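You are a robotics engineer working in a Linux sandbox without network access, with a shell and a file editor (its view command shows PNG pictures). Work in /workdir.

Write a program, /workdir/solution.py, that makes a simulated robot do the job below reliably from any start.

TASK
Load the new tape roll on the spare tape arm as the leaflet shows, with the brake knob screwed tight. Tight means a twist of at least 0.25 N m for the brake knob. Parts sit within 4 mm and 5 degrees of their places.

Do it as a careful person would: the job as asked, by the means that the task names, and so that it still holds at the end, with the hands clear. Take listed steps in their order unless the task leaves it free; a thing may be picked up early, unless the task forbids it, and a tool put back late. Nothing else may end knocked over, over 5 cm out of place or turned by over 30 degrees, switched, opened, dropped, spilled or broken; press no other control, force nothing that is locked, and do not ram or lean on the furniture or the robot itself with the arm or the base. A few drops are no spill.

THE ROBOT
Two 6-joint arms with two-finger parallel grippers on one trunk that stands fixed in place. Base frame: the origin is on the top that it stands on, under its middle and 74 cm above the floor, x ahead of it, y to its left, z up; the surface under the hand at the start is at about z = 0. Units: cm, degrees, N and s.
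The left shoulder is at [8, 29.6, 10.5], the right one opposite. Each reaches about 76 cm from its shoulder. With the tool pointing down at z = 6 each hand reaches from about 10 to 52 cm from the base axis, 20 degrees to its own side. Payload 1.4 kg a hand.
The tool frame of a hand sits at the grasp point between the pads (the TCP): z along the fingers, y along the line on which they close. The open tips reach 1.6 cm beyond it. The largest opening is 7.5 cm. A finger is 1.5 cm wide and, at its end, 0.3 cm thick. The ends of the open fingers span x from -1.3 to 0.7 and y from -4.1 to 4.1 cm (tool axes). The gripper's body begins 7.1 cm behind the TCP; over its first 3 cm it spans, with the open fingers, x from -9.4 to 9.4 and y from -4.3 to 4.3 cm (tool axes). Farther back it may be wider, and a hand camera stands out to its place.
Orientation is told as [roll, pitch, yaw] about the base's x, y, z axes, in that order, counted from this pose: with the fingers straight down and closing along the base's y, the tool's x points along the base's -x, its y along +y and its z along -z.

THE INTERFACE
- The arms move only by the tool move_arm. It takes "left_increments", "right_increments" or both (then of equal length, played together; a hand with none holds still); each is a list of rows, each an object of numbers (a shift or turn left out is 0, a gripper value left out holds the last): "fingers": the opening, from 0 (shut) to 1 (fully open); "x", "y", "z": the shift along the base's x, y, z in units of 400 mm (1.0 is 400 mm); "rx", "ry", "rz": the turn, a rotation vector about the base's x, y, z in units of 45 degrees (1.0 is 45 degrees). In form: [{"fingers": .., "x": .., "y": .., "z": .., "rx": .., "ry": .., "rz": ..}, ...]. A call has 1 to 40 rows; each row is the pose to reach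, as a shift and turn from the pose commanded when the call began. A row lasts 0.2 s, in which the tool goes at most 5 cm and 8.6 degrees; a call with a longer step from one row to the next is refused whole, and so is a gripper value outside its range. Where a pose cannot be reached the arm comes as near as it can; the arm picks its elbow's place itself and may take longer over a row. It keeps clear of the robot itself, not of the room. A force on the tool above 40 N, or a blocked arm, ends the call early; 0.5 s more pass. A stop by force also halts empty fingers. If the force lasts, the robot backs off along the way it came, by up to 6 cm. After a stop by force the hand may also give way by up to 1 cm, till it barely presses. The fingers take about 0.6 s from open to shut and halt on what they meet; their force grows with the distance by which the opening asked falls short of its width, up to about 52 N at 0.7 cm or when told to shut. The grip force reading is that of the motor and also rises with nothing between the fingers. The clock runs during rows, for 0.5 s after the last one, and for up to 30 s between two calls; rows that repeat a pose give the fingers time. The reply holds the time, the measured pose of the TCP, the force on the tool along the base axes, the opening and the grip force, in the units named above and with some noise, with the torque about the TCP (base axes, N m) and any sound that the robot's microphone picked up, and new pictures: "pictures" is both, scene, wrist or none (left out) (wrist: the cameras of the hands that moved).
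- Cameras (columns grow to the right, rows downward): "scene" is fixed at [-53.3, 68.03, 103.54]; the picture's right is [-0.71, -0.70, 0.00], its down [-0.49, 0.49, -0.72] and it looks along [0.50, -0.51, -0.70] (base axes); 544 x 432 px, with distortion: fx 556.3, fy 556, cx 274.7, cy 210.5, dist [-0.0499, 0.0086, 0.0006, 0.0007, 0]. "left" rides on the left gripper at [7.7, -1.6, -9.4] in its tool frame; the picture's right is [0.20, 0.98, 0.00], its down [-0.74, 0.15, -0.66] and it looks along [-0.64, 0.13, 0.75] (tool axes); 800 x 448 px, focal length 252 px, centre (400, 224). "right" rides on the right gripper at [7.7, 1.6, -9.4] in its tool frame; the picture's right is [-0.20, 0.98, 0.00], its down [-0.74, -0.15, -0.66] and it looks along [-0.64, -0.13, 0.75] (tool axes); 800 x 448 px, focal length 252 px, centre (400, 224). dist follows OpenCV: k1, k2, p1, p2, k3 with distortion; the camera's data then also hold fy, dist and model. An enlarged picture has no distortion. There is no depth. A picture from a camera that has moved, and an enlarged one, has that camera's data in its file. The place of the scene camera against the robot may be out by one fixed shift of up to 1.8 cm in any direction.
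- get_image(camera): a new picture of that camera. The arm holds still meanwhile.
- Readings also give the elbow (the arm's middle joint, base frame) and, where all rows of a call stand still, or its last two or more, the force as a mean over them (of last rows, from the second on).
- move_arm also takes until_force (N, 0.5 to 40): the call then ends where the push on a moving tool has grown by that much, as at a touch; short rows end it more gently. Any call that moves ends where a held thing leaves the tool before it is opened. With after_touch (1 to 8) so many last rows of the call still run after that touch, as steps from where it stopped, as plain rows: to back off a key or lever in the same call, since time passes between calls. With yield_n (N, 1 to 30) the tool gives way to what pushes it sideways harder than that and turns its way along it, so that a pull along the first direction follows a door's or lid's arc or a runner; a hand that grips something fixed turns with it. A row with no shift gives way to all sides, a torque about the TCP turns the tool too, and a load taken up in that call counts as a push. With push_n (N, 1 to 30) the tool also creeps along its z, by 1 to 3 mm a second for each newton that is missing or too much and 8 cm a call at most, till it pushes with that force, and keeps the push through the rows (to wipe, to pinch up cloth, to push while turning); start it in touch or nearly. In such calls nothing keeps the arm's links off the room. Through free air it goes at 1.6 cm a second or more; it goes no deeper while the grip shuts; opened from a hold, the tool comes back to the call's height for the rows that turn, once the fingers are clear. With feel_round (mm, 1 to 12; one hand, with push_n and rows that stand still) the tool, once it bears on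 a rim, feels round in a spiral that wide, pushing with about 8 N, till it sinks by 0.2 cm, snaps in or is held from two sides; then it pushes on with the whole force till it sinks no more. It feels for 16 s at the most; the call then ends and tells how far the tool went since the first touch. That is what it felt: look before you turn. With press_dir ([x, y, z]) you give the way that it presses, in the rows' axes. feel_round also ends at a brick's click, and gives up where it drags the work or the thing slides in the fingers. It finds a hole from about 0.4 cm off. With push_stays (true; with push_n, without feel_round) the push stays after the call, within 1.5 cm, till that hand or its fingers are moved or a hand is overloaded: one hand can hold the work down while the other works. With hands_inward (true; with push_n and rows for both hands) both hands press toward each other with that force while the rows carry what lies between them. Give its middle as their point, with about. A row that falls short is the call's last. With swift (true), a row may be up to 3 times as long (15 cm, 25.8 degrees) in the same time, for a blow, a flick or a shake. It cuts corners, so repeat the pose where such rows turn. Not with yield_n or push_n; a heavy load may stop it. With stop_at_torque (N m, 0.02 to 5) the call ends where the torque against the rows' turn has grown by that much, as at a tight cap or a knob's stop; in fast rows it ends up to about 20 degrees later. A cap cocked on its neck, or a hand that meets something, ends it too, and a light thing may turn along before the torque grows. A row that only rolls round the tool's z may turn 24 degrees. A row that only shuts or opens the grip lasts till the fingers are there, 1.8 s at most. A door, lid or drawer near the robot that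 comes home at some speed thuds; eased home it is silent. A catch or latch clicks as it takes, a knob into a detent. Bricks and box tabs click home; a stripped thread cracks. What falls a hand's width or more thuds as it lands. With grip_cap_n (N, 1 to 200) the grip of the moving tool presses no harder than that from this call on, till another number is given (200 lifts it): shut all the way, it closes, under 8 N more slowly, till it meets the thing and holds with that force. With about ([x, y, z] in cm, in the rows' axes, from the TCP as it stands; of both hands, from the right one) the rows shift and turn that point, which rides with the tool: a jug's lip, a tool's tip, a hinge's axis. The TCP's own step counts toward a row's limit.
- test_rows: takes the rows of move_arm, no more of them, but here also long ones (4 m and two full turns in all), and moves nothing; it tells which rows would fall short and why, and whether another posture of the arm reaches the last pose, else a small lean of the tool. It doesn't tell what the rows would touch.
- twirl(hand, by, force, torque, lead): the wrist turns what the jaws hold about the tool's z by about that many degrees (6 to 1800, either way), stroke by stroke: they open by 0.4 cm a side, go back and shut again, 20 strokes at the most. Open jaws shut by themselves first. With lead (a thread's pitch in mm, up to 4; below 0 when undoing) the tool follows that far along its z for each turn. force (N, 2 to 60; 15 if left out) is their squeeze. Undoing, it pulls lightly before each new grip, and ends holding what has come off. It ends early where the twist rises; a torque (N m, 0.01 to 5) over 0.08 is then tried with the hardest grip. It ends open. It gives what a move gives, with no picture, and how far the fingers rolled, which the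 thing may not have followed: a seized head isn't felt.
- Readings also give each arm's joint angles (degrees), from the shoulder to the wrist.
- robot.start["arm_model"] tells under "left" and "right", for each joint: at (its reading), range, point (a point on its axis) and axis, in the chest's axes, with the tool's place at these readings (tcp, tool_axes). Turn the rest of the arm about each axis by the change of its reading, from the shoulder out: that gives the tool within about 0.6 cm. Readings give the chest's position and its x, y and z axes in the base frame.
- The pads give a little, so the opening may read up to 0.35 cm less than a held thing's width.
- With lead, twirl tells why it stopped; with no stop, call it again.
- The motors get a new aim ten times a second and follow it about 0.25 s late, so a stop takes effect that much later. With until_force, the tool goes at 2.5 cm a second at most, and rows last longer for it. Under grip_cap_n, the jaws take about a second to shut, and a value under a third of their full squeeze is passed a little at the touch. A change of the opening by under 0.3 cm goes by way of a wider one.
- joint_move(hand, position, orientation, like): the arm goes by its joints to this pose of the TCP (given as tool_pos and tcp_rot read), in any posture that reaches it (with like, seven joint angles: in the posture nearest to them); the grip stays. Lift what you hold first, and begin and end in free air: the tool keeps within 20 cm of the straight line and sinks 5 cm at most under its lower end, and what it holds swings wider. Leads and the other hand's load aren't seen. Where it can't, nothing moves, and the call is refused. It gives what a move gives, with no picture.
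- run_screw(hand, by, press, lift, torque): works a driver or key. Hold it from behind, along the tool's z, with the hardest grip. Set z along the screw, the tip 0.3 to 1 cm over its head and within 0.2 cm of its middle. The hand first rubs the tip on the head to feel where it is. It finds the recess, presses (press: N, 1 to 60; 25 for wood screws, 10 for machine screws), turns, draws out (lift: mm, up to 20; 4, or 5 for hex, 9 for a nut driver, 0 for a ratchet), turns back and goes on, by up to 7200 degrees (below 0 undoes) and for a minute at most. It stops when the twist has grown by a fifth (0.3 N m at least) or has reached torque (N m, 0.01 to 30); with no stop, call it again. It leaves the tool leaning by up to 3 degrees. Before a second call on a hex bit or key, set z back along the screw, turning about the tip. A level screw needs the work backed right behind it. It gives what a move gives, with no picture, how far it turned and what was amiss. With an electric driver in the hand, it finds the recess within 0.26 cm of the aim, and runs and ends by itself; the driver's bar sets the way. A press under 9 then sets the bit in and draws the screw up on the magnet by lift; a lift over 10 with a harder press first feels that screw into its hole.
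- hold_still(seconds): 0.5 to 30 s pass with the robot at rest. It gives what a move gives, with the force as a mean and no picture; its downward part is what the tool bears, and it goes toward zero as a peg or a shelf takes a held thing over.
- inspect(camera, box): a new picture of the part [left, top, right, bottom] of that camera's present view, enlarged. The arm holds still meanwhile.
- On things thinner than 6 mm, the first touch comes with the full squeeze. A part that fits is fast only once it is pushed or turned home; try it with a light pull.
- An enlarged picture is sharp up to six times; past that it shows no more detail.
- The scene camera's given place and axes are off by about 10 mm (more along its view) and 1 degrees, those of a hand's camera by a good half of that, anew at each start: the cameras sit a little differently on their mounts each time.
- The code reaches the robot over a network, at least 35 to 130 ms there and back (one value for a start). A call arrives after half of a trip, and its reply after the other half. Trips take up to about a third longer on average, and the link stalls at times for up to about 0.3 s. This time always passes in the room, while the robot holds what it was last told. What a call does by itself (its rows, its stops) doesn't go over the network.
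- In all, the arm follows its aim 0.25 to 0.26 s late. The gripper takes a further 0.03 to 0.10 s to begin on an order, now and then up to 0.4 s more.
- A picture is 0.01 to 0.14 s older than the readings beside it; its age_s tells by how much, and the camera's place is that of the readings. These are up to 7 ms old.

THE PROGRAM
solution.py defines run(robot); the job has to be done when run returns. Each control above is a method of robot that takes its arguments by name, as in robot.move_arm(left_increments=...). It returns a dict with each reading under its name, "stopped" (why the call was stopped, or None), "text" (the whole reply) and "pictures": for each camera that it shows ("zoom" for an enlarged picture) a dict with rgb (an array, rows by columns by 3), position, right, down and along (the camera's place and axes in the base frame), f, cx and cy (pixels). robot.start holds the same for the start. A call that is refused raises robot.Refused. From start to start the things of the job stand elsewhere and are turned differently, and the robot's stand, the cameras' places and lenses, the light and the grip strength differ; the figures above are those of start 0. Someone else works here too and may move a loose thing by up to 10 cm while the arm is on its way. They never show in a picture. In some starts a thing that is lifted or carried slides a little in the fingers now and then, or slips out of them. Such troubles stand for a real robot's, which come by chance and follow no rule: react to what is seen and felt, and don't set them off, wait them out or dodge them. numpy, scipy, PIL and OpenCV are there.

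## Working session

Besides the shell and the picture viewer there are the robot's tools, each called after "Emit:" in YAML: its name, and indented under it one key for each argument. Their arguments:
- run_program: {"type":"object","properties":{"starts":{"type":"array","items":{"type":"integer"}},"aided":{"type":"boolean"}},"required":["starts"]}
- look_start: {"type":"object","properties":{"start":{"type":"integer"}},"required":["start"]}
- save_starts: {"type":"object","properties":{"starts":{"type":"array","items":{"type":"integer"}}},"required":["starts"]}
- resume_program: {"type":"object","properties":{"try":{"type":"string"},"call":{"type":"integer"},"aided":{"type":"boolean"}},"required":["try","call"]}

Start 0 reads:
time_s: 0.0
left_tool_pos: [38.86, 22.01, 12.57]
left_tcp_rot: [-0.6, 0.4, -0.2]
left_wrist_force: [0.0, 0.5, 0.5]
left_wrist_torque: [-0.01, 0.0, 0.0]
left_finger_gap: 7.51
left_grip_force: 0.0
left_joint angles: [11.8, 24.9, 0.0, 74.0, 81.4, 89.4, 11.7]
left_elbow: [18.73, 27.25, 34.38]
right_tool_pos: [39.81, -29.49, 12.2]
right_tcp_rot: [0.6, 1.2, 0.0]
right_wrist_force: [-0.7, 0.2, 0.2]
right_wrist_torque: [-0.01, -0.03, -0.01]
right_finger_gap: 7.5
right_grip_force: 0.1
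right_joint angles: [0.5, 26.0, 0.0, 73.4, 81.8, 89.4, 0.6]
right_elbow: [19.7, -29.7, 34.23]
chest position: [0.0, -0.01, 10.48]
chest axes: [[1.0, 0.0, 0.0], [0.0, 1.0, 0.0], [0.0, 0.0, 1.0]]
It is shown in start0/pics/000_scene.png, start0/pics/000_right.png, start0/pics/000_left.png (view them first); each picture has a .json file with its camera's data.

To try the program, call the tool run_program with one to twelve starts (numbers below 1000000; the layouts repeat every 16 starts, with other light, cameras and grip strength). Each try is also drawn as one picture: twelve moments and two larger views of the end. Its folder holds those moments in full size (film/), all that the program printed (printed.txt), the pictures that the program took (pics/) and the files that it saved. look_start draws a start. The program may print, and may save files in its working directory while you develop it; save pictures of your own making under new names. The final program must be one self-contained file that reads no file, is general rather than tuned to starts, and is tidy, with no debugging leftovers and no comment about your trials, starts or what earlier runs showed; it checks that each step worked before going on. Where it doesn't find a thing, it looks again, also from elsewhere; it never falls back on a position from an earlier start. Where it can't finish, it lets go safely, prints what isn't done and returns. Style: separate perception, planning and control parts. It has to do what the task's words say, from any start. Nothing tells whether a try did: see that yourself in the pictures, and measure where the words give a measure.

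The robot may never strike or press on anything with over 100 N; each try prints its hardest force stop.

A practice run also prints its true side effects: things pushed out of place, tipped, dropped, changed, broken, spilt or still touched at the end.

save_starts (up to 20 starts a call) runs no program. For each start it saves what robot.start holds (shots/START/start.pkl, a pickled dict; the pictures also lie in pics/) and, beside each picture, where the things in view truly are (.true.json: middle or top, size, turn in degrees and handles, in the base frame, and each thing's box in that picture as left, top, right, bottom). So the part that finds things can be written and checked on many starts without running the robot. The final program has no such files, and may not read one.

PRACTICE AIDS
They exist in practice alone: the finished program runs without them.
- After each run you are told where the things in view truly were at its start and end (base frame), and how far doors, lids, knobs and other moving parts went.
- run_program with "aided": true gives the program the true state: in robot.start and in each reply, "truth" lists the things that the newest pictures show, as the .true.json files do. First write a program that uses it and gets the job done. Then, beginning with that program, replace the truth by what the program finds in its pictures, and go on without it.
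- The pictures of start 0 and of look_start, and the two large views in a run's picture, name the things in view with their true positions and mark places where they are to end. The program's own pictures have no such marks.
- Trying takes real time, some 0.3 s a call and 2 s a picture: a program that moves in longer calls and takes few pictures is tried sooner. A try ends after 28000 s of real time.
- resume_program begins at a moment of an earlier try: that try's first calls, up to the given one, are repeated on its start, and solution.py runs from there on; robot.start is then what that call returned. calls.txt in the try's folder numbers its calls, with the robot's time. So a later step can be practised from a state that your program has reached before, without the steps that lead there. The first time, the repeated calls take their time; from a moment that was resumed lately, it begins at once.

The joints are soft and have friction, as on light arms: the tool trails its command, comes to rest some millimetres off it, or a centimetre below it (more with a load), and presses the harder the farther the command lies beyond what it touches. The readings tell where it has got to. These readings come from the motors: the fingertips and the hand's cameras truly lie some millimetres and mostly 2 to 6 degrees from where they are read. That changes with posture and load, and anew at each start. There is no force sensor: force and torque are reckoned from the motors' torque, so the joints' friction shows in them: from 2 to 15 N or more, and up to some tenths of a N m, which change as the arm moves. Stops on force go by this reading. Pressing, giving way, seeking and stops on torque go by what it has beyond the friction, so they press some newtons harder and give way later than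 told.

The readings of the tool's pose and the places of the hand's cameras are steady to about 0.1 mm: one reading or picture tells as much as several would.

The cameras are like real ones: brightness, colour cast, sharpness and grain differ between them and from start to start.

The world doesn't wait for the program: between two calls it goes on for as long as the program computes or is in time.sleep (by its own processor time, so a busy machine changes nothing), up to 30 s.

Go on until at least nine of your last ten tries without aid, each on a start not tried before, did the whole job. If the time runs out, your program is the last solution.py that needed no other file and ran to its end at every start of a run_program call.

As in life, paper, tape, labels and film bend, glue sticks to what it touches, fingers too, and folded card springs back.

```bash
cd /workdir; ls -laR . | head -50; cat start0/pics/*.json; nproc; free -g; python3 -V
```

```text
.:
total 16
drwxr-xr-x  4 agent agent 4096 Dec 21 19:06 .
drwxr-xr-x 22 root  root  4096 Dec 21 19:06 ..
drwxr-xr-x  2 agent agent 4096 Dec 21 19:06 pics
drwxr-xr-x  3 agent agent 4096 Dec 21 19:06 start0

./pics:
total 8
drwxr-xr-x 2 agent agent 4096 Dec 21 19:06 .
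drwxr-xr-x 4 agent agent 4096 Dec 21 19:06 ..

./start0:
total 12
drwxr-xr-x 3 agent agent 4096 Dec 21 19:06 .
drwxr-xr-x 4 agent agent 4096 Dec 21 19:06 ..
drwxr-xr-x 2 agent agent 4096 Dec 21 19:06 pics

./start0/pics:
total 1052
drwxr-xr-x 2 agent agent   4096 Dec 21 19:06 .
drwxr-xr-x 3 agent agent   4096 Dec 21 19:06 ..
-rw-r--r-- 1 agent agent    195 Jan  1  1970 000_left.json
-rw-r--r-- 1 agent agent 420479 Jan  1  1970 000_left.png
-rw-r--r-- 1 agent agent    194 Jan  1  1970 000_right.json
-rw-r--r-- 1 agent agent 341753 Jan  1  1970 000_right.png
-rw-r--r-- 1 agent agent    274 Jan  1  1970 000_scene.json
-rw-r--r-- 1 agent agent 290399 Jan  1  1970 000_scene.png
{"position": [31.07, 20.51, 21.97], "right": [-0.1996, 0.9798, -0.0084], "down": [0.7447, 0.1573, 0.6485], "along": [0.6368, 0.1232, -0.7612], "f": 251.6, "cx": 400.0, "cy": 224.0, "age_s": 0.05}{"position": [32.37, -27.93, 21.82], "right": [0.2044, 0.9789, 0.0043], "down": [0.7532, -0.16, 0.638], "along": [0.6252, -0.1271, -0.7701], "f": 251.6, "cx": 400.0, "cy": 224.0, "age_s": 0.022}{"position": [-53.3, 68.03, 103.54], "right": [-0.7106, -0.7036, 0.0], "down": [-0.4901, 0.495, -0.7175], "along": [0.5048, -0.5098, -0.6966], "f": 556.3, "cx": 274.7, "cy": 210.5, "fy": 556.0, "dist": [-0.0499, 0.0086, 0.0006, 0.0007, 0], "model": "radial", "age_s": 0.102}2
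               total        used        free      shared  buff/cache   available
Mem:               3           0           3           0           0           3
Swap:              0           0           0
Python 3.13.15
```

View /workdir/start0/pics/000_scene.png

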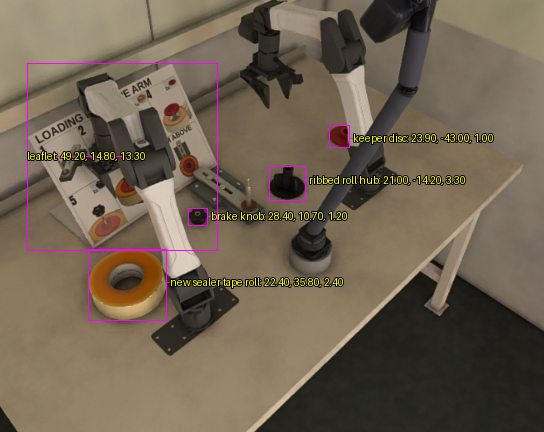

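View /workdir/start0/pics/000_right.png

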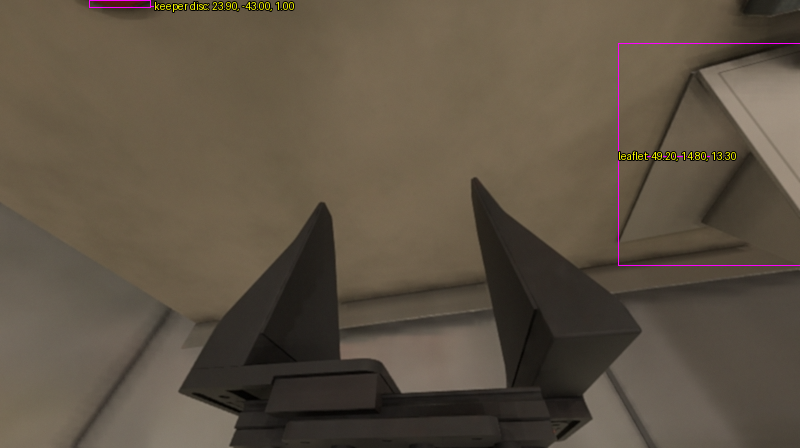

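View /workdir/start0/pics/000_left.png

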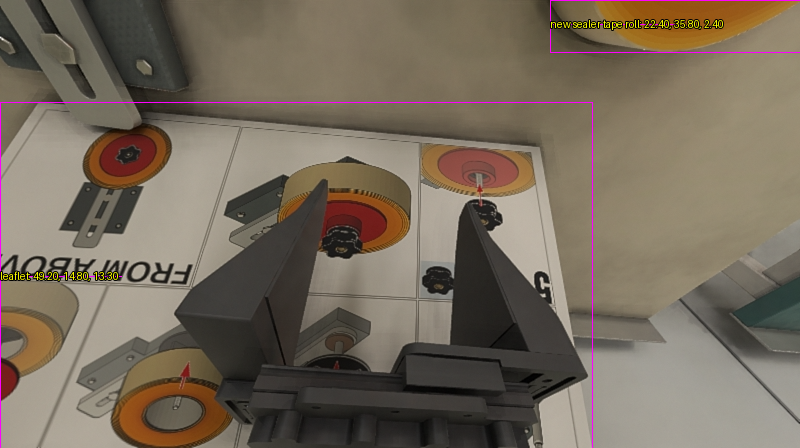

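Emit:
save_starts:
  starts: [0,1,2,3,4,5,6,7,8,9,10,11,12,13,14,15]

```text
shots/0: start.pkl, pics/000_scene.true.json, pics/000_right.true.json, pics/000_left.true.json
shots/1: start.pkl, pics/000_scene.true.json, pics/000_right.true.json, pics/000_left.true.json
shots/2: start.pkl, pics/000_scene.true.json, pics/000_right.true.json, pics/000_left.true.json
shots/3: start.pkl, pics/000_scene.true.json, pics/000_right.true.json, pics/000_left.true.json
shots/4: start.pkl, pics/000_scene.true.json, pics/000_right.true.json, pics/000_left.true.json
shots/5: start.pkl, pics/000_scene.true.json, pics/000_right.true.json, pics/000_left.true.json
shots/6: start.pkl, pics/000_scene.true.json, pics/000_right.true.json, pics/000_left.true.json
shots/7: start.pkl, pics/000_scene.true.json, pics/000_right.true.json, pics/000_left.true.json
shots/8: start.pkl, pics/000_scene.true.json, pics/000_right.true.json, pics/000_left.true.json
shots/9: start.pkl, pics/000_scene.true.json, pics/000_right.true.json, pics/000_left.true.json
shots/10: start.pkl, pics/000_scene.true.json, pics/000_right.true.json, pics/000_left.true.json
shots/11: start.pkl, pics/000_scene.true.json, pics/000_right.true.json, pics/000_left.true.json
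shots/12: start.pkl, pics/000_scene.true.json, pics/000_right.true.json, pics/000_left.true.json
shots/13: start.pkl, pics/000_scene.true.json, pics/000_right.true.json, pics/000_left.true.json
shots/14: start.pkl, pics/000_scene.true.json, pics/000_right.true.json, pics/000_left.true.json
shots/15: start.pkl, pics/000_scene.true.json, pics/000_right.true.json, pics/000_left.true.json
```

Emit:
look_start:
  start: 1

```text
time_s: 0.0
left_tool_pos: [38.87, 21.98, 12.52]
left_tcp_rot: [-0.5, 0.5, -0.1]
left_wrist_force: [0.8, 0.6, 0.5]
left_wrist_torque: [-0.01, -0.03, -0.01]
left_finger_gap: 7.46
left_grip_force: 0.1
left_joint angles: [11.9, 25.0, 0.0, 74.1, 81.4, 89.4, 11.7]
left_elbow: [18.85, 27.42, 34.29]
right_tool_pos: [39.7, -29.54, 12.61]
right_tcp_rot: [0.4, 2.1, -0.2]
right_wrist_force: [2.0, -0.2, 0.4]
right_wrist_torque: [-0.01, 0.02, -0.03]
right_finger_gap: 7.5
right_grip_force: 0.0
right_joint angles: [0.5, 26.6, 0.0, 71.8, 83.7, 89.6, 0.7]
right_elbow: [19.67, -29.94, 34.01]
chest position: [0.01, -0.0, 10.53]
chest axes: [[1.0, 0.0, 0.0], [0.0, 1.0, 0.0], [0.0, 0.0, 1.0]]
pictures: runs/002_start1/pics/000_scene.png, runs/002_start1/pics/000_right.png, runs/002_start1/pics/000_left.png
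```

```bash
cd /workdir; ls -R shots/0; cat shots/0/pics/000_scene.true.json; echo; python3 -c "
import pickle
s=pickle.load(open('shots/0/start.pkl','rb'))
for k,v in s.items():
    if k=='pictures':
        for kk,vv in v.items(): print(kk,{a:(b if a!='rgb' else b.shape) for a,b in vv.items()})
    else: print(k,v)
"
python3 -c "
import json
for i in range(16):
    t=json.load(open(f'shots/{i}/pics/000_scene.true.json'))
    print(i,t)
" | cut -c1-1500 | head -3; pip list 2>/dev/null
```

```text
shots/0:
pics
start.pkl

shots/0/pics:
000_left.json
000_left.png
000_left.true.json
000_right.json
000_right.png
000_right.true.json
000_scene.json
000_scene.png
000_scene.true.json
{"time_s": 0.0, "things": [{"name": "ribbed roll hub", "centre": [21.0, -14.2, 3.3], "size": [9.6, 9.4, 6.6], "yaw": 172.0, "tilt": 0, "foot_top_z": [0.0, 6.6], "box": [269, 166, 305, 200]}, {"name": "new sealer tape roll", "centre": [22.4, 35.8, 2.4], "size": [16.2, 16.2, 4.8], "yaw": 163.0, "tilt": 0, "foot_top_z": [0.0, 4.8], "box": [88, 249, 166, 320]}, {"name": "keeper disc", "centre": [23.9, -43.0, 1.0], "size": [10.4, 10.1, 2.0], "yaw": 48.0, "tilt": 0, "foot_top_z": [0.0, 2.0], "box": [329, 125, 349, 147]}, {"name": "brake knob", "centre": [28.4, 10.7, 1.2], "size": [4.7, 4.7, 2.3], "yaw": 16.0, "tilt": 0, "foot_top_z": [0.0, 2.3], "box": [188, 208, 207, 225]}, {"name": "leaflet", "centre": [49.2, 14.8, 13.3], "size": [42.0, 19.3, 26.5], "yaw": -87.0, "tilt": 0, "foot_top_z": [0.0, 26.5], "box": [27, 63, 217, 250]}]}
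stopped None
text time_s: 0.0
left_tool_pos: [38.86, 22.01, 12.57]
left_tcp_rot: [-0.6, 0.4, -0.2]
left_wrist_force: [0.0, 0.5, 0.5]
left_wrist_torque: [-0.01, 0.0, 0.0]
left_finger_gap: 7.51
left_grip_force: 0.0
left_joint angles: [11.8, 24.9, 0.0, 74.0, 81.4, 89.4, 11.7]
left_elbow: [18.73, 27.25, 34.38]
right_tool_pos: [39.81, -29.49, 12.2]
right_tcp_rot: [0.6, 1.2, 0.0]
right_wrist_force: [-0.7, 0.2, 0.2]
right_wrist_torque: [-0.01, -0.03, -0.01]
right_finger_gap: 7.5
right_grip_force: 0.1
right_joint angles: [0.5, 26.0, 0.0, 73.4, 81.8, 89.4, 0.6]
right_elbow: [19.7, -29.7, 34.23]
chest position: [0.0, -0.01, 10.48]
chest axes: [[1.0, 0.0, 0.0], [0.0, 1.0, 0.0], [0.0, 0.0, 1.0]]
time_s 0.0
left_tool_pos [38.86, 22.01, 12.57]
left_tcp_rot [-0.6, 0.4, -0.2]
left_wrist_force [0.0, 0.5, 0.5]
left_wrist_torque [-0.01, 0.0, 0.0]
left_finger_gap 7.51
left_grip_force 0.0
left_joint angles [11.8, 24.9, 0.0, 74.0, 81.4, 89.4, 11.7]
left_elbow [18.73, 27.25, 34.38]
right_tool_pos [39.81, -29.49, 12.2]
right_tcp_rot [0.6, 1.2, 0.0]
right_wrist_force [-0.7, 0.2, 0.2]
right_wrist_torque [-0.01, -0.03, -0.01]
right_finger_gap 7.5
right_grip_force 0.1
right_joint angles [0.5, 26.0, 0.0, 73.4, 81.8, 89.4, 0.6]
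right_elbow [19.7, -29.7, 34.23]
chest position [0.0, -0.01, 10.48]
chest axes [[1.0, 0.0, 0.0], [0.0, 1.0, 0.0], [0.0, 0.0, 1.0]]
scene {'position': array([-53.3 ,  68.03, 103.54]), 'right': array([-0.7106, -0.7036,  0.    ]), 'down': array([-0.4901,  0.495 , -0.7175]), 'along': array([ 0.5048, -0.5098, -0.6966]), 'f': 556.3, 'cx': 274.7, 'cy': 210.5, 'fy': 556.0, 'dist': array([-0.0499,  0.0086,  0.0006,  0.0007,  0.    ]), 'model': 'radial', 'age_s': 0.102, 'rgb': (432, 544, 3)}
right {'position': array([ 32.37, -27.93,  21.82]), 'right': array([0.2044, 0.9789, 0.0043]), 'down': array([ 0.7532, -0.16  ,  0.638 ]), 'along': array([ 0.6252, -0.1271, -0.7701]), 'f': 251.6, 'cx': 400.0, 'cy': 224.0, 'age_s': 0.022, 'rgb': (448, 800, 3)}
left {'position': array([31.07, 20.51, 21.97]), 'right': array([-0.1996,  0.9798, -0.0084]), 'down': array([0.7447, 0.1573, 0.6485]), 'along': array([ 0.6368,  0.1232, -0.7612]), 'f': 251.6, 'cx': 400.0, 'cy': 224.0, 'age_s': 0.05, 'rgb': (448, 800, 3)}
arm_model {'left': {'at': [11.83, 24.9, 0.0, 74.02, 81.37, 89.37, 11.67], 'range': [[-148.0, 173.0], [-88.0, 118.0], [0.0, 0.0], [2.0, 175.0], [-88.0, 88.0], [2.0, 178.0], [-118.0, 118.0]], 'point': [[6.0, 30.0, -4.09], [7.96, 29.59, 0.0], [7.96, 29.59, 0.0], [18.84, 27.31, 23.95], [43.44, 22.16, 26.08], [47.27, 21.36, 18.66], [43.37, 22.13, 15.15]], 'axis': [[0.0, 0.0, -1.0], [0.205, 0.9788, 0.0], [0.0, 0.0, 0.0], [0.205, 0.9788, 0.0], [0.205, 0.9788, 0.0], [0.9788, -0.205, -0.0051], [0.0072, 0.0098, 0.9999]], 'slides': [False, False, False, False, False, False, False], 'tcp': [38.88, 22.02, 2.08], 'tool_axes': [[-1.0, 0.0027, 0.0072], [0.0026, 0.9999, -0.0098], [-0.0072, -0.0098, -0.9999]]}, 'right': {'at': [0.53, 26.0, 0.0, 73.44, 81.8, 89.42, 0.57], 'range': [[-148.0, 173.0], [-88.0, 118.0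], [0.0, 0.0], [2.0, 175.0], [-88.0, 88.0], [2.0, 178.0], [-118.0, 118.0]], 'point': [[6.0, -30.0, -4.09], [8.0, -29.98, 0.0], [8.0, -29.98, 0.0], [19.57, -29.87, 23.73], [44.72, -29.64, 25.63], [48.51, -29.61, 18.15], [44.49, -29.61, 14.71]], 'axis': [[0.0, 0.0, 1.0], [-0.0092, 1.0, 0.0], [0.0, 0.0, 0.0], [-0.0092, 1.0, 0.0], [-0.0092, 1.0, 0.0], [-0.9997, -0.0092, 0.0216], [-0.0217, 0.01, -0.9997]], 'slides': [False, False, False, False, False, False, False], 'tcp': [39.8, -29.48, 1.7], 'tool_axes': [[-0.9998, 0.0007, 0.0217], [0.001, 1.0, 0.01], [-0.0217, 0.01, -0.9997]]}}
0 {'time_s': 0.0, 'things': [{'name': 'ribbed roll hub', 'centre': [21.0, -14.2, 3.3], 'size': [9.6, 9.4, 6.6], 'yaw': 172.0, 'tilt': 0, 'foot_top_z': [0.0, 6.6], 'box': [269, 166, 305, 200]}, {'name': 'new sealer tape roll', 'centre': [22.4, 35.8, 2.4], 'size': [16.2, 16.2, 4.8], 'yaw': 163.0, 'tilt': 0, 'foot_top_z': [0.0, 4.8], 'box': [88, 249, 166, 320]}, {'name': 'keeper disc', 'centre': [23.9, -43.0, 1.0], 'size': [10.4, 10.1, 2.0], 'yaw': 48.0, 'tilt': 0, 'foot_top_z': [0.0, 2.0], 'box': [329, 125, 349, 147]}, {'name': 'brake knob', 'centre': [28.4, 10.7, 1.2], 'size': [4.7, 4.7, 2.3], 'yaw': 16.0, 'tilt': 0, 'foot_top_z': [0.0, 2.3], 'box': [188, 208, 207, 225]}, {'name': 'leaflet', 'centre': [49.2, 14.8, 13.3], 'size': [42.0, 19.3, 26.5], 'yaw': -87.0, 'tilt': 0, 'foot_top_z': [0.0, 26.5], 'box': [27, 63, 217, 250]}]}
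1 {'time_s': 0.0, 'things': [{'name': 'ribbed roll hub', 'centre': [24.5, -30.9, 3.3], 'size': [9.6, 9.4, 6.6], 'yaw': -147.0, 'tilt': 0, 'foot_top_z': [0.0, 6.6], 'box': [283, 239, 328, 283]}, {'name': 'new sealer tape roll', 'centre': [18.1, 4.7, 2.4], 'size': [16.2, 16.2, 4.8], 'yaw': 111.0, 'tilt': 0, 'foot_top_z': [0.0, 4.8], 'box': [180, 128, 246, 189]}, {'name': 'keeper disc', 'centre': [31.1, -52.2, 1.0], 'size': [10.4, 10.1, 2.0], 'yaw': 60.0, 'tilt': 0, 'foot_top_z': [0.0, 2.0], 'box': [362, 308, 415, 360]}, {'name': 'brake knob', 'centre': [21.7, -18.3, 1.2], 'size': [4.7, 4.7, 2.3], 'yaw': 89.0, 'tilt': 0, 'foot_top_z': [0.0, 2.3], 'box': [265, 214, 277, 232]}, {'name': 'leaflet', 'centre': [52.2, 10.0, 13.3], 'size': [42.0, 19.3, 26.5], 'yaw': -79.0, 'tilt': 0, 'foot_top_z': [0.0, 26.5], 'box': [248, -2, 412, 166]}]}
2 {'time_s': 0.0, 'things': [{'name': 'ribbed roll hub', 'centre': [30.8, -1.0, 3.3], 'size': [9.6, 9.4, 6.6], 'yaw': 140.0, 'tilt': 0, 'foot_top_z': [0.0, 6.6], 'box': [251, 173, 284, 205]}, {'name': 'new sealer tape roll', 'centre': [29.5, 41.9, 2.4], 'size': [16.2, 16.2, 4.8], 'yaw': -85.0, 'tilt': 0, 'foot_top_z': [0.0, 4.8], 'box': [128, 259, 197, 327]}, {'name': 'keeper disc', 'centre': [5.7, -13.7, 1.0], 'size': [10.4, 10.1, 2.0], 'yaw': -28.0, 'tilt': 0, 'foot_top_z': [0.0, 2.0], 'box': [346, 192, 380, 220]}, {'name': 'brake knob', 'centre': [33.5, -21.7, 1.2], 'size': [4.7, 4.7, 2.3], 'yaw': -52.0, 'tilt': 0, 'foot_top_z': [0.0, 2.3], 'box': [296, 136, 311, 151]}, {'name': 'leaflet', 'centre': [57.0, 37.4, 13.3], 'size': [42.0, 19.3, 26.5], 'yaw': -87.0, 'tilt': 0, 'foot_top_z': [0.0, 26.5], 'box': [-5, 107, 183, 303]}]}
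```

```bash
cd /workdir; mkdir -p tmp; python3 -c "
from PIL import Image
for g in range(4):
    im=Image.new('RGB',(544*2,432*2))
    for j in range(4):
        i=g*4+j
        im.paste(Image.open(f'shots/{i}/pics/000_scene.png'),((j%2)*544,(j//2)*432))
    im=im.resize((1632,1296),Image.LANCZOS)
    im.save(f'tmp/m{g}.png')
"
```

```text
(no output)
```

View /workdir/tmp/m0.png

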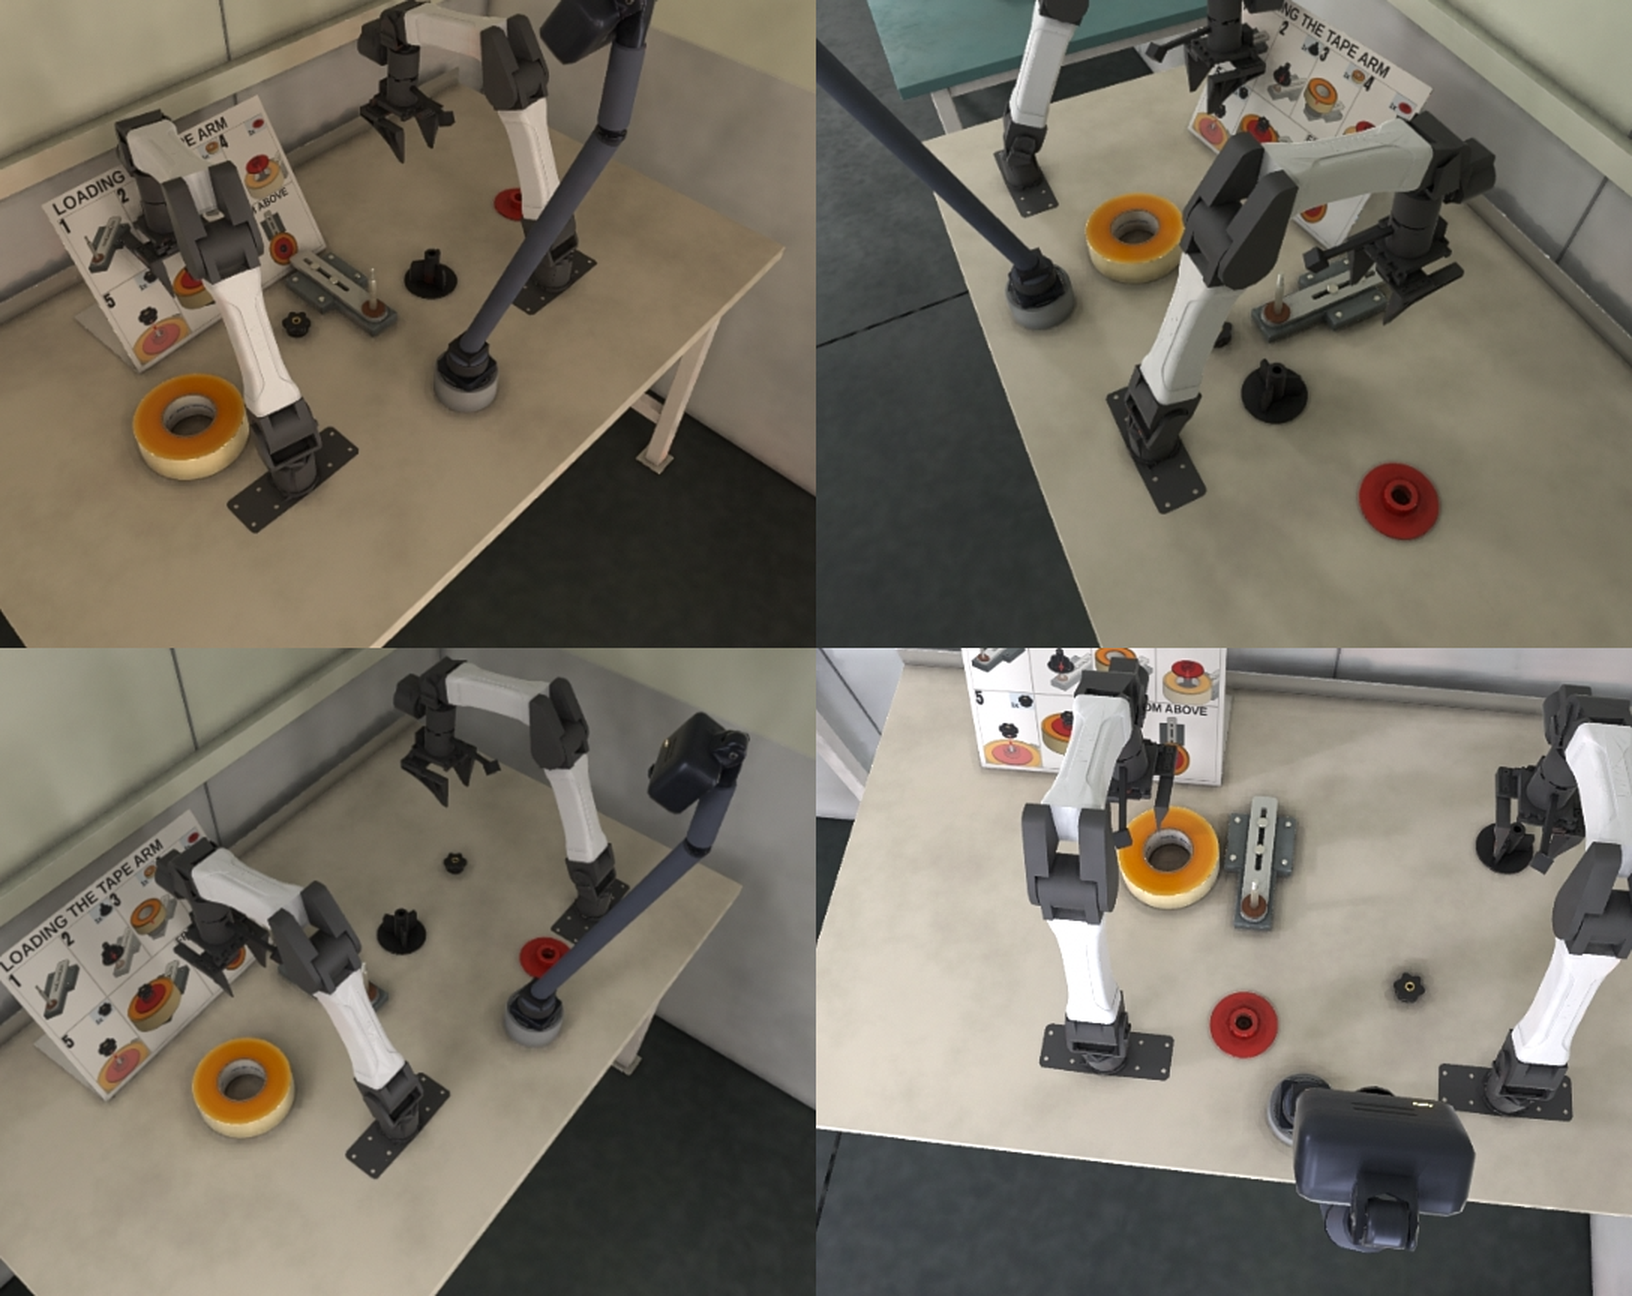

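View /workdir/tmp/m1.png

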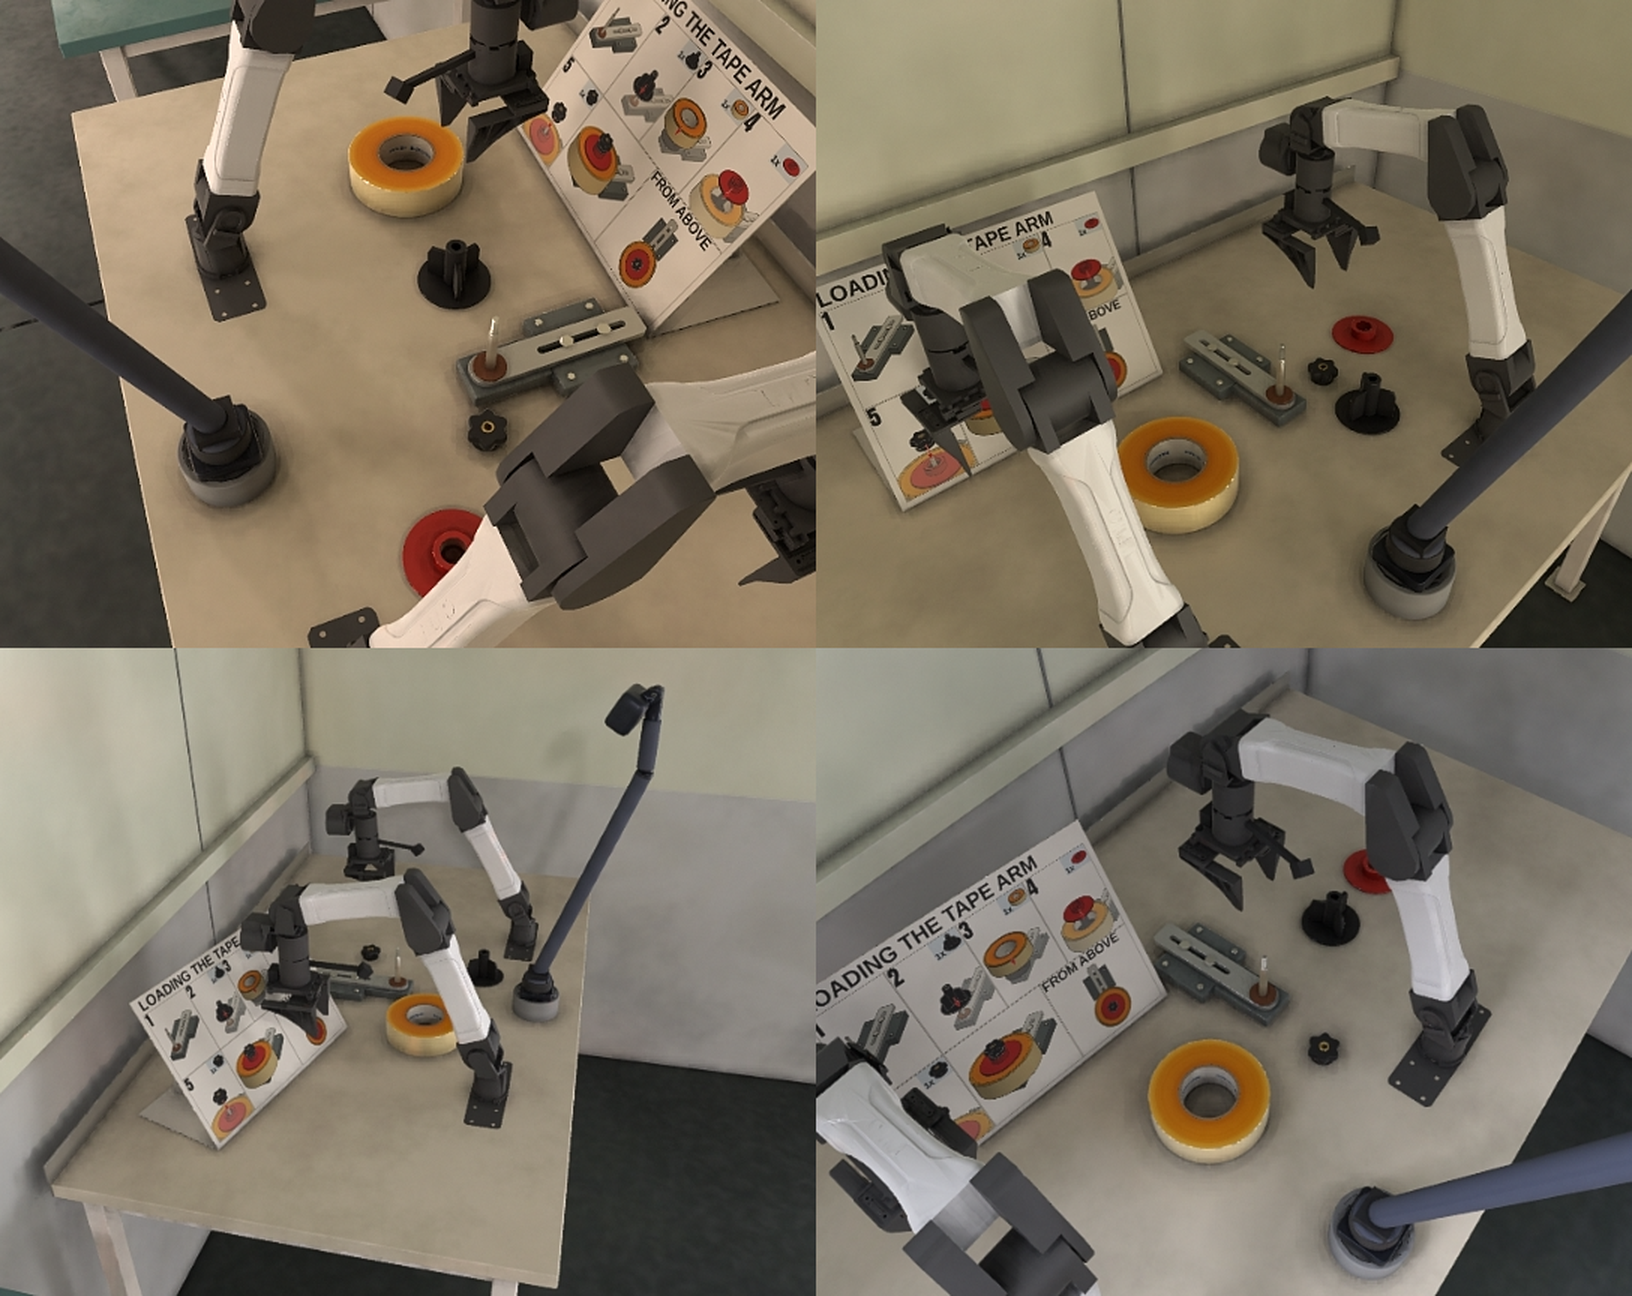

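View /workdir/tmp/m2.png

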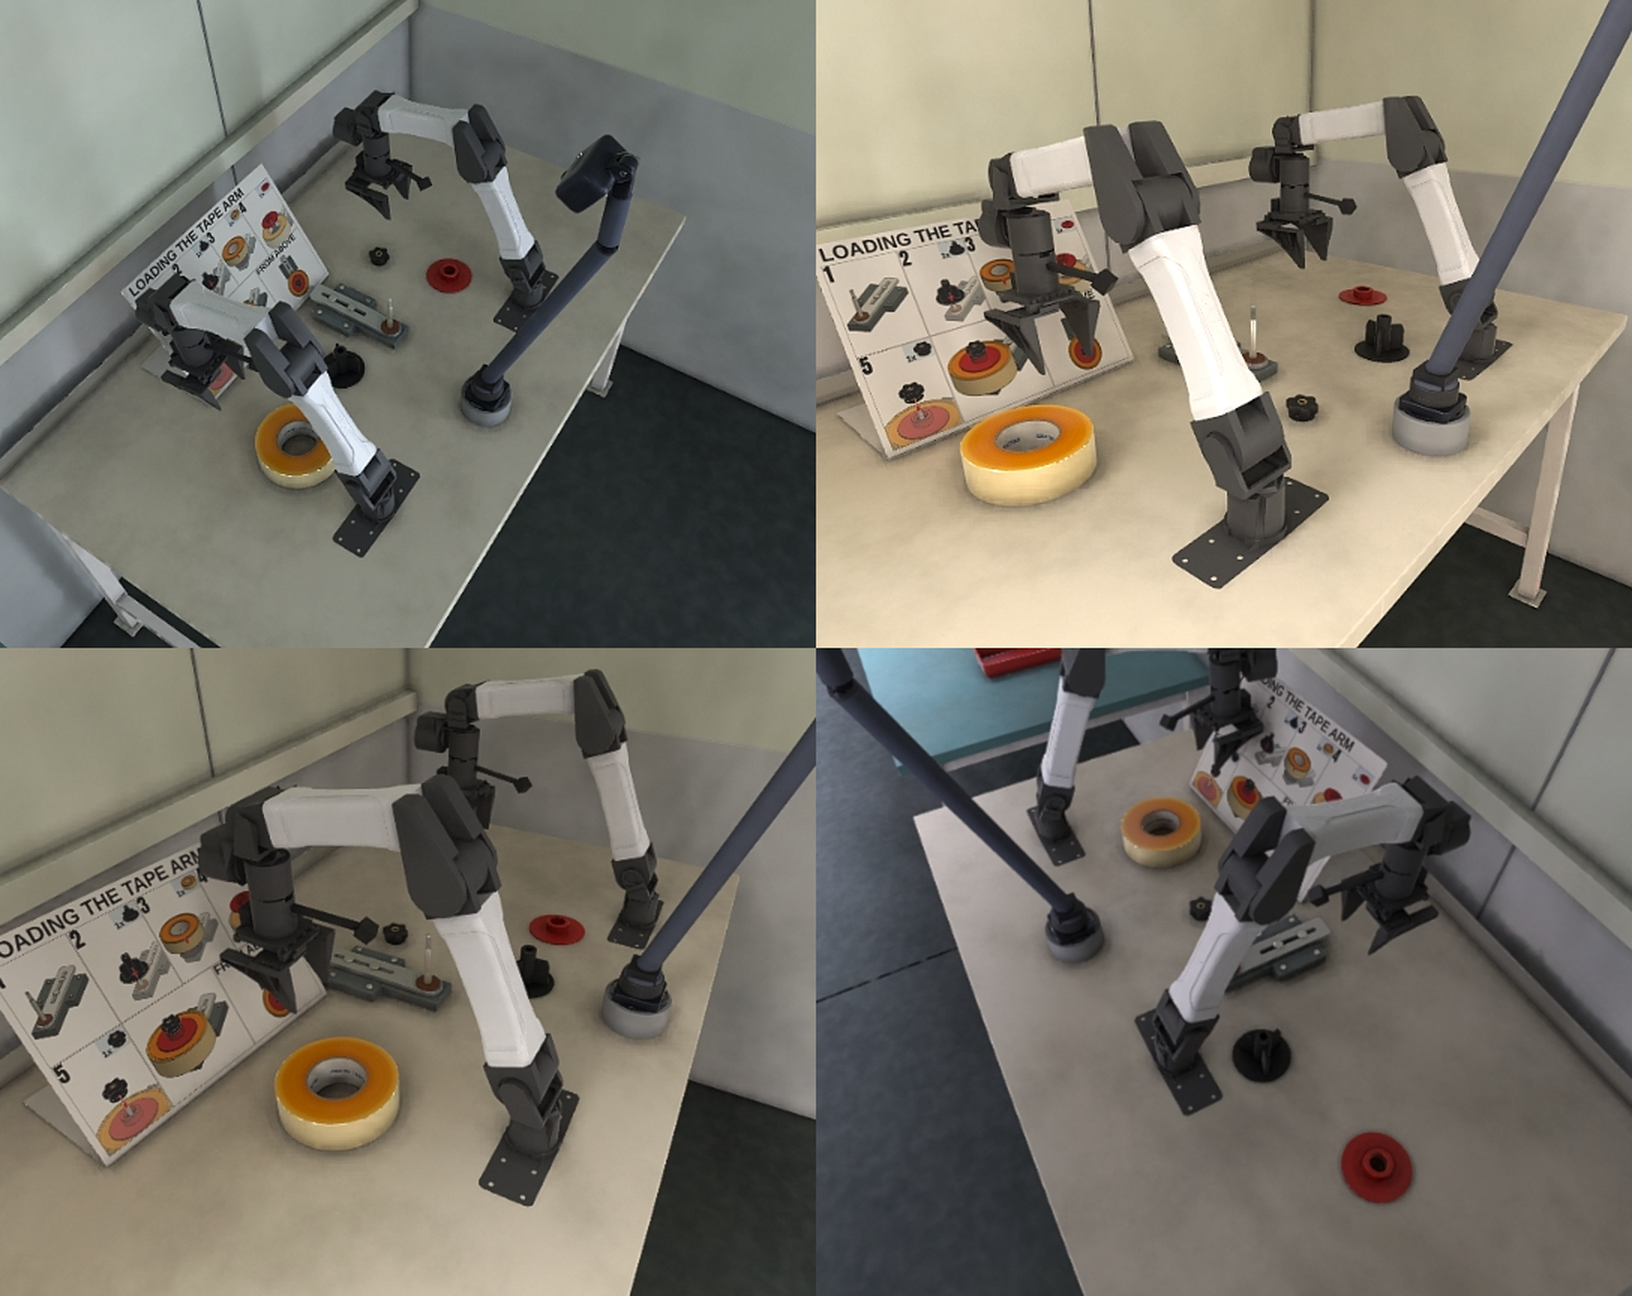

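View /workdir/tmp/m3.png

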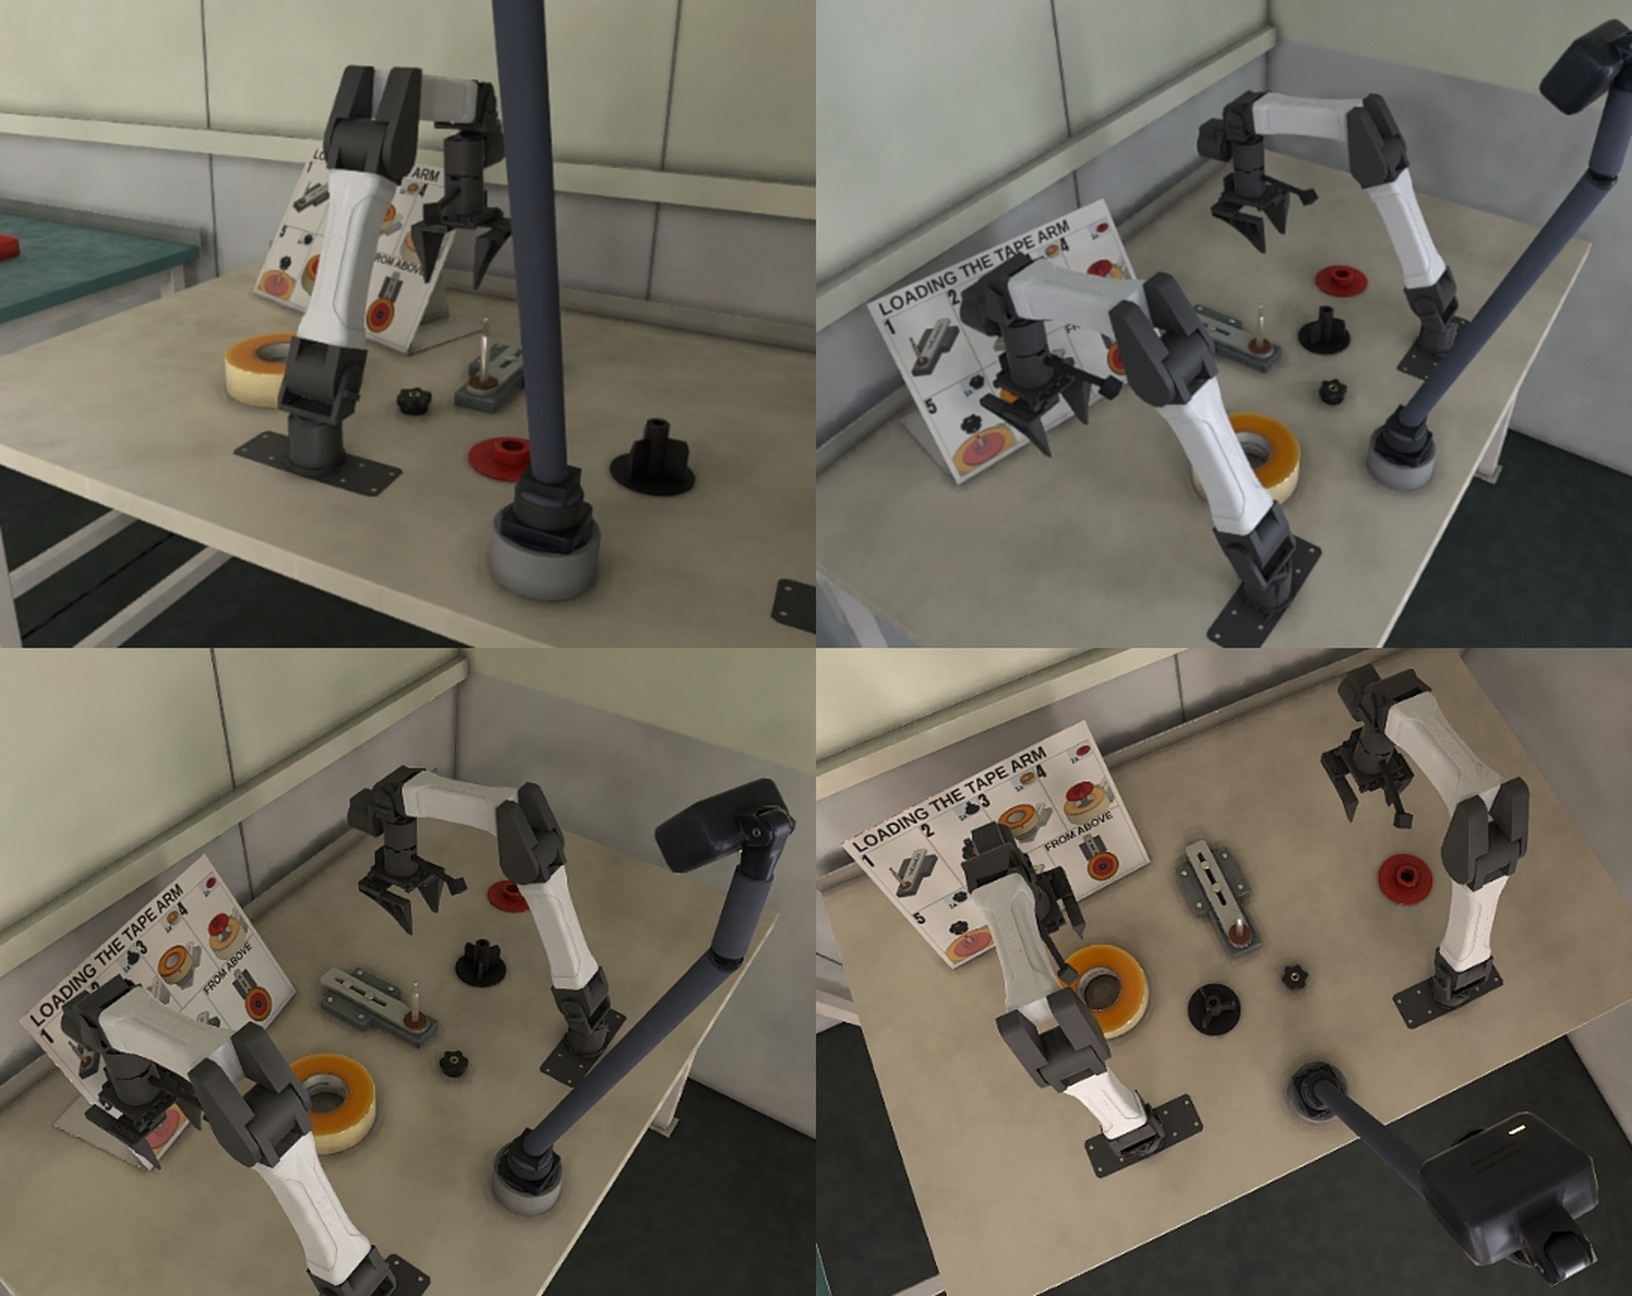

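```bash
cd /workdir; python3 -c "
import json,pickle
for i in range(16):
    t=json.load(open(f'shots/{i}/pics/000_scene.true.json'))
    s=pickle.load(open(f'shots/{i}/start.pkl','rb'))
    print(i,' | '.join(f\"{x['name'].split()[-1]} {x['centre'][:2]} {x['yaw']:.0f}\" for x in t['things']), s['scene']['position'], s['left_tool_pos'], s['right_tool_pos'])
print({(x['name'],tuple(x['size'])) for i in range(16) for x in json.load(open(f'shots/{i}/pics/000_scene.true.json'))['things']})
"
```

```text
Traceback (most recent call last):
  File "<string>", line 6, in <module>
    print(i,' | '.join(f"{x['name'].split()[-1]} {x['centre'][:2]} {x['yaw']:.0f}" for x in t['things']), s['scene']['position'], s['left_tool_pos'], s['right_tool_pos'])
                                                                                                          ~^^^^^^^^^
KeyError: 'scene'
```

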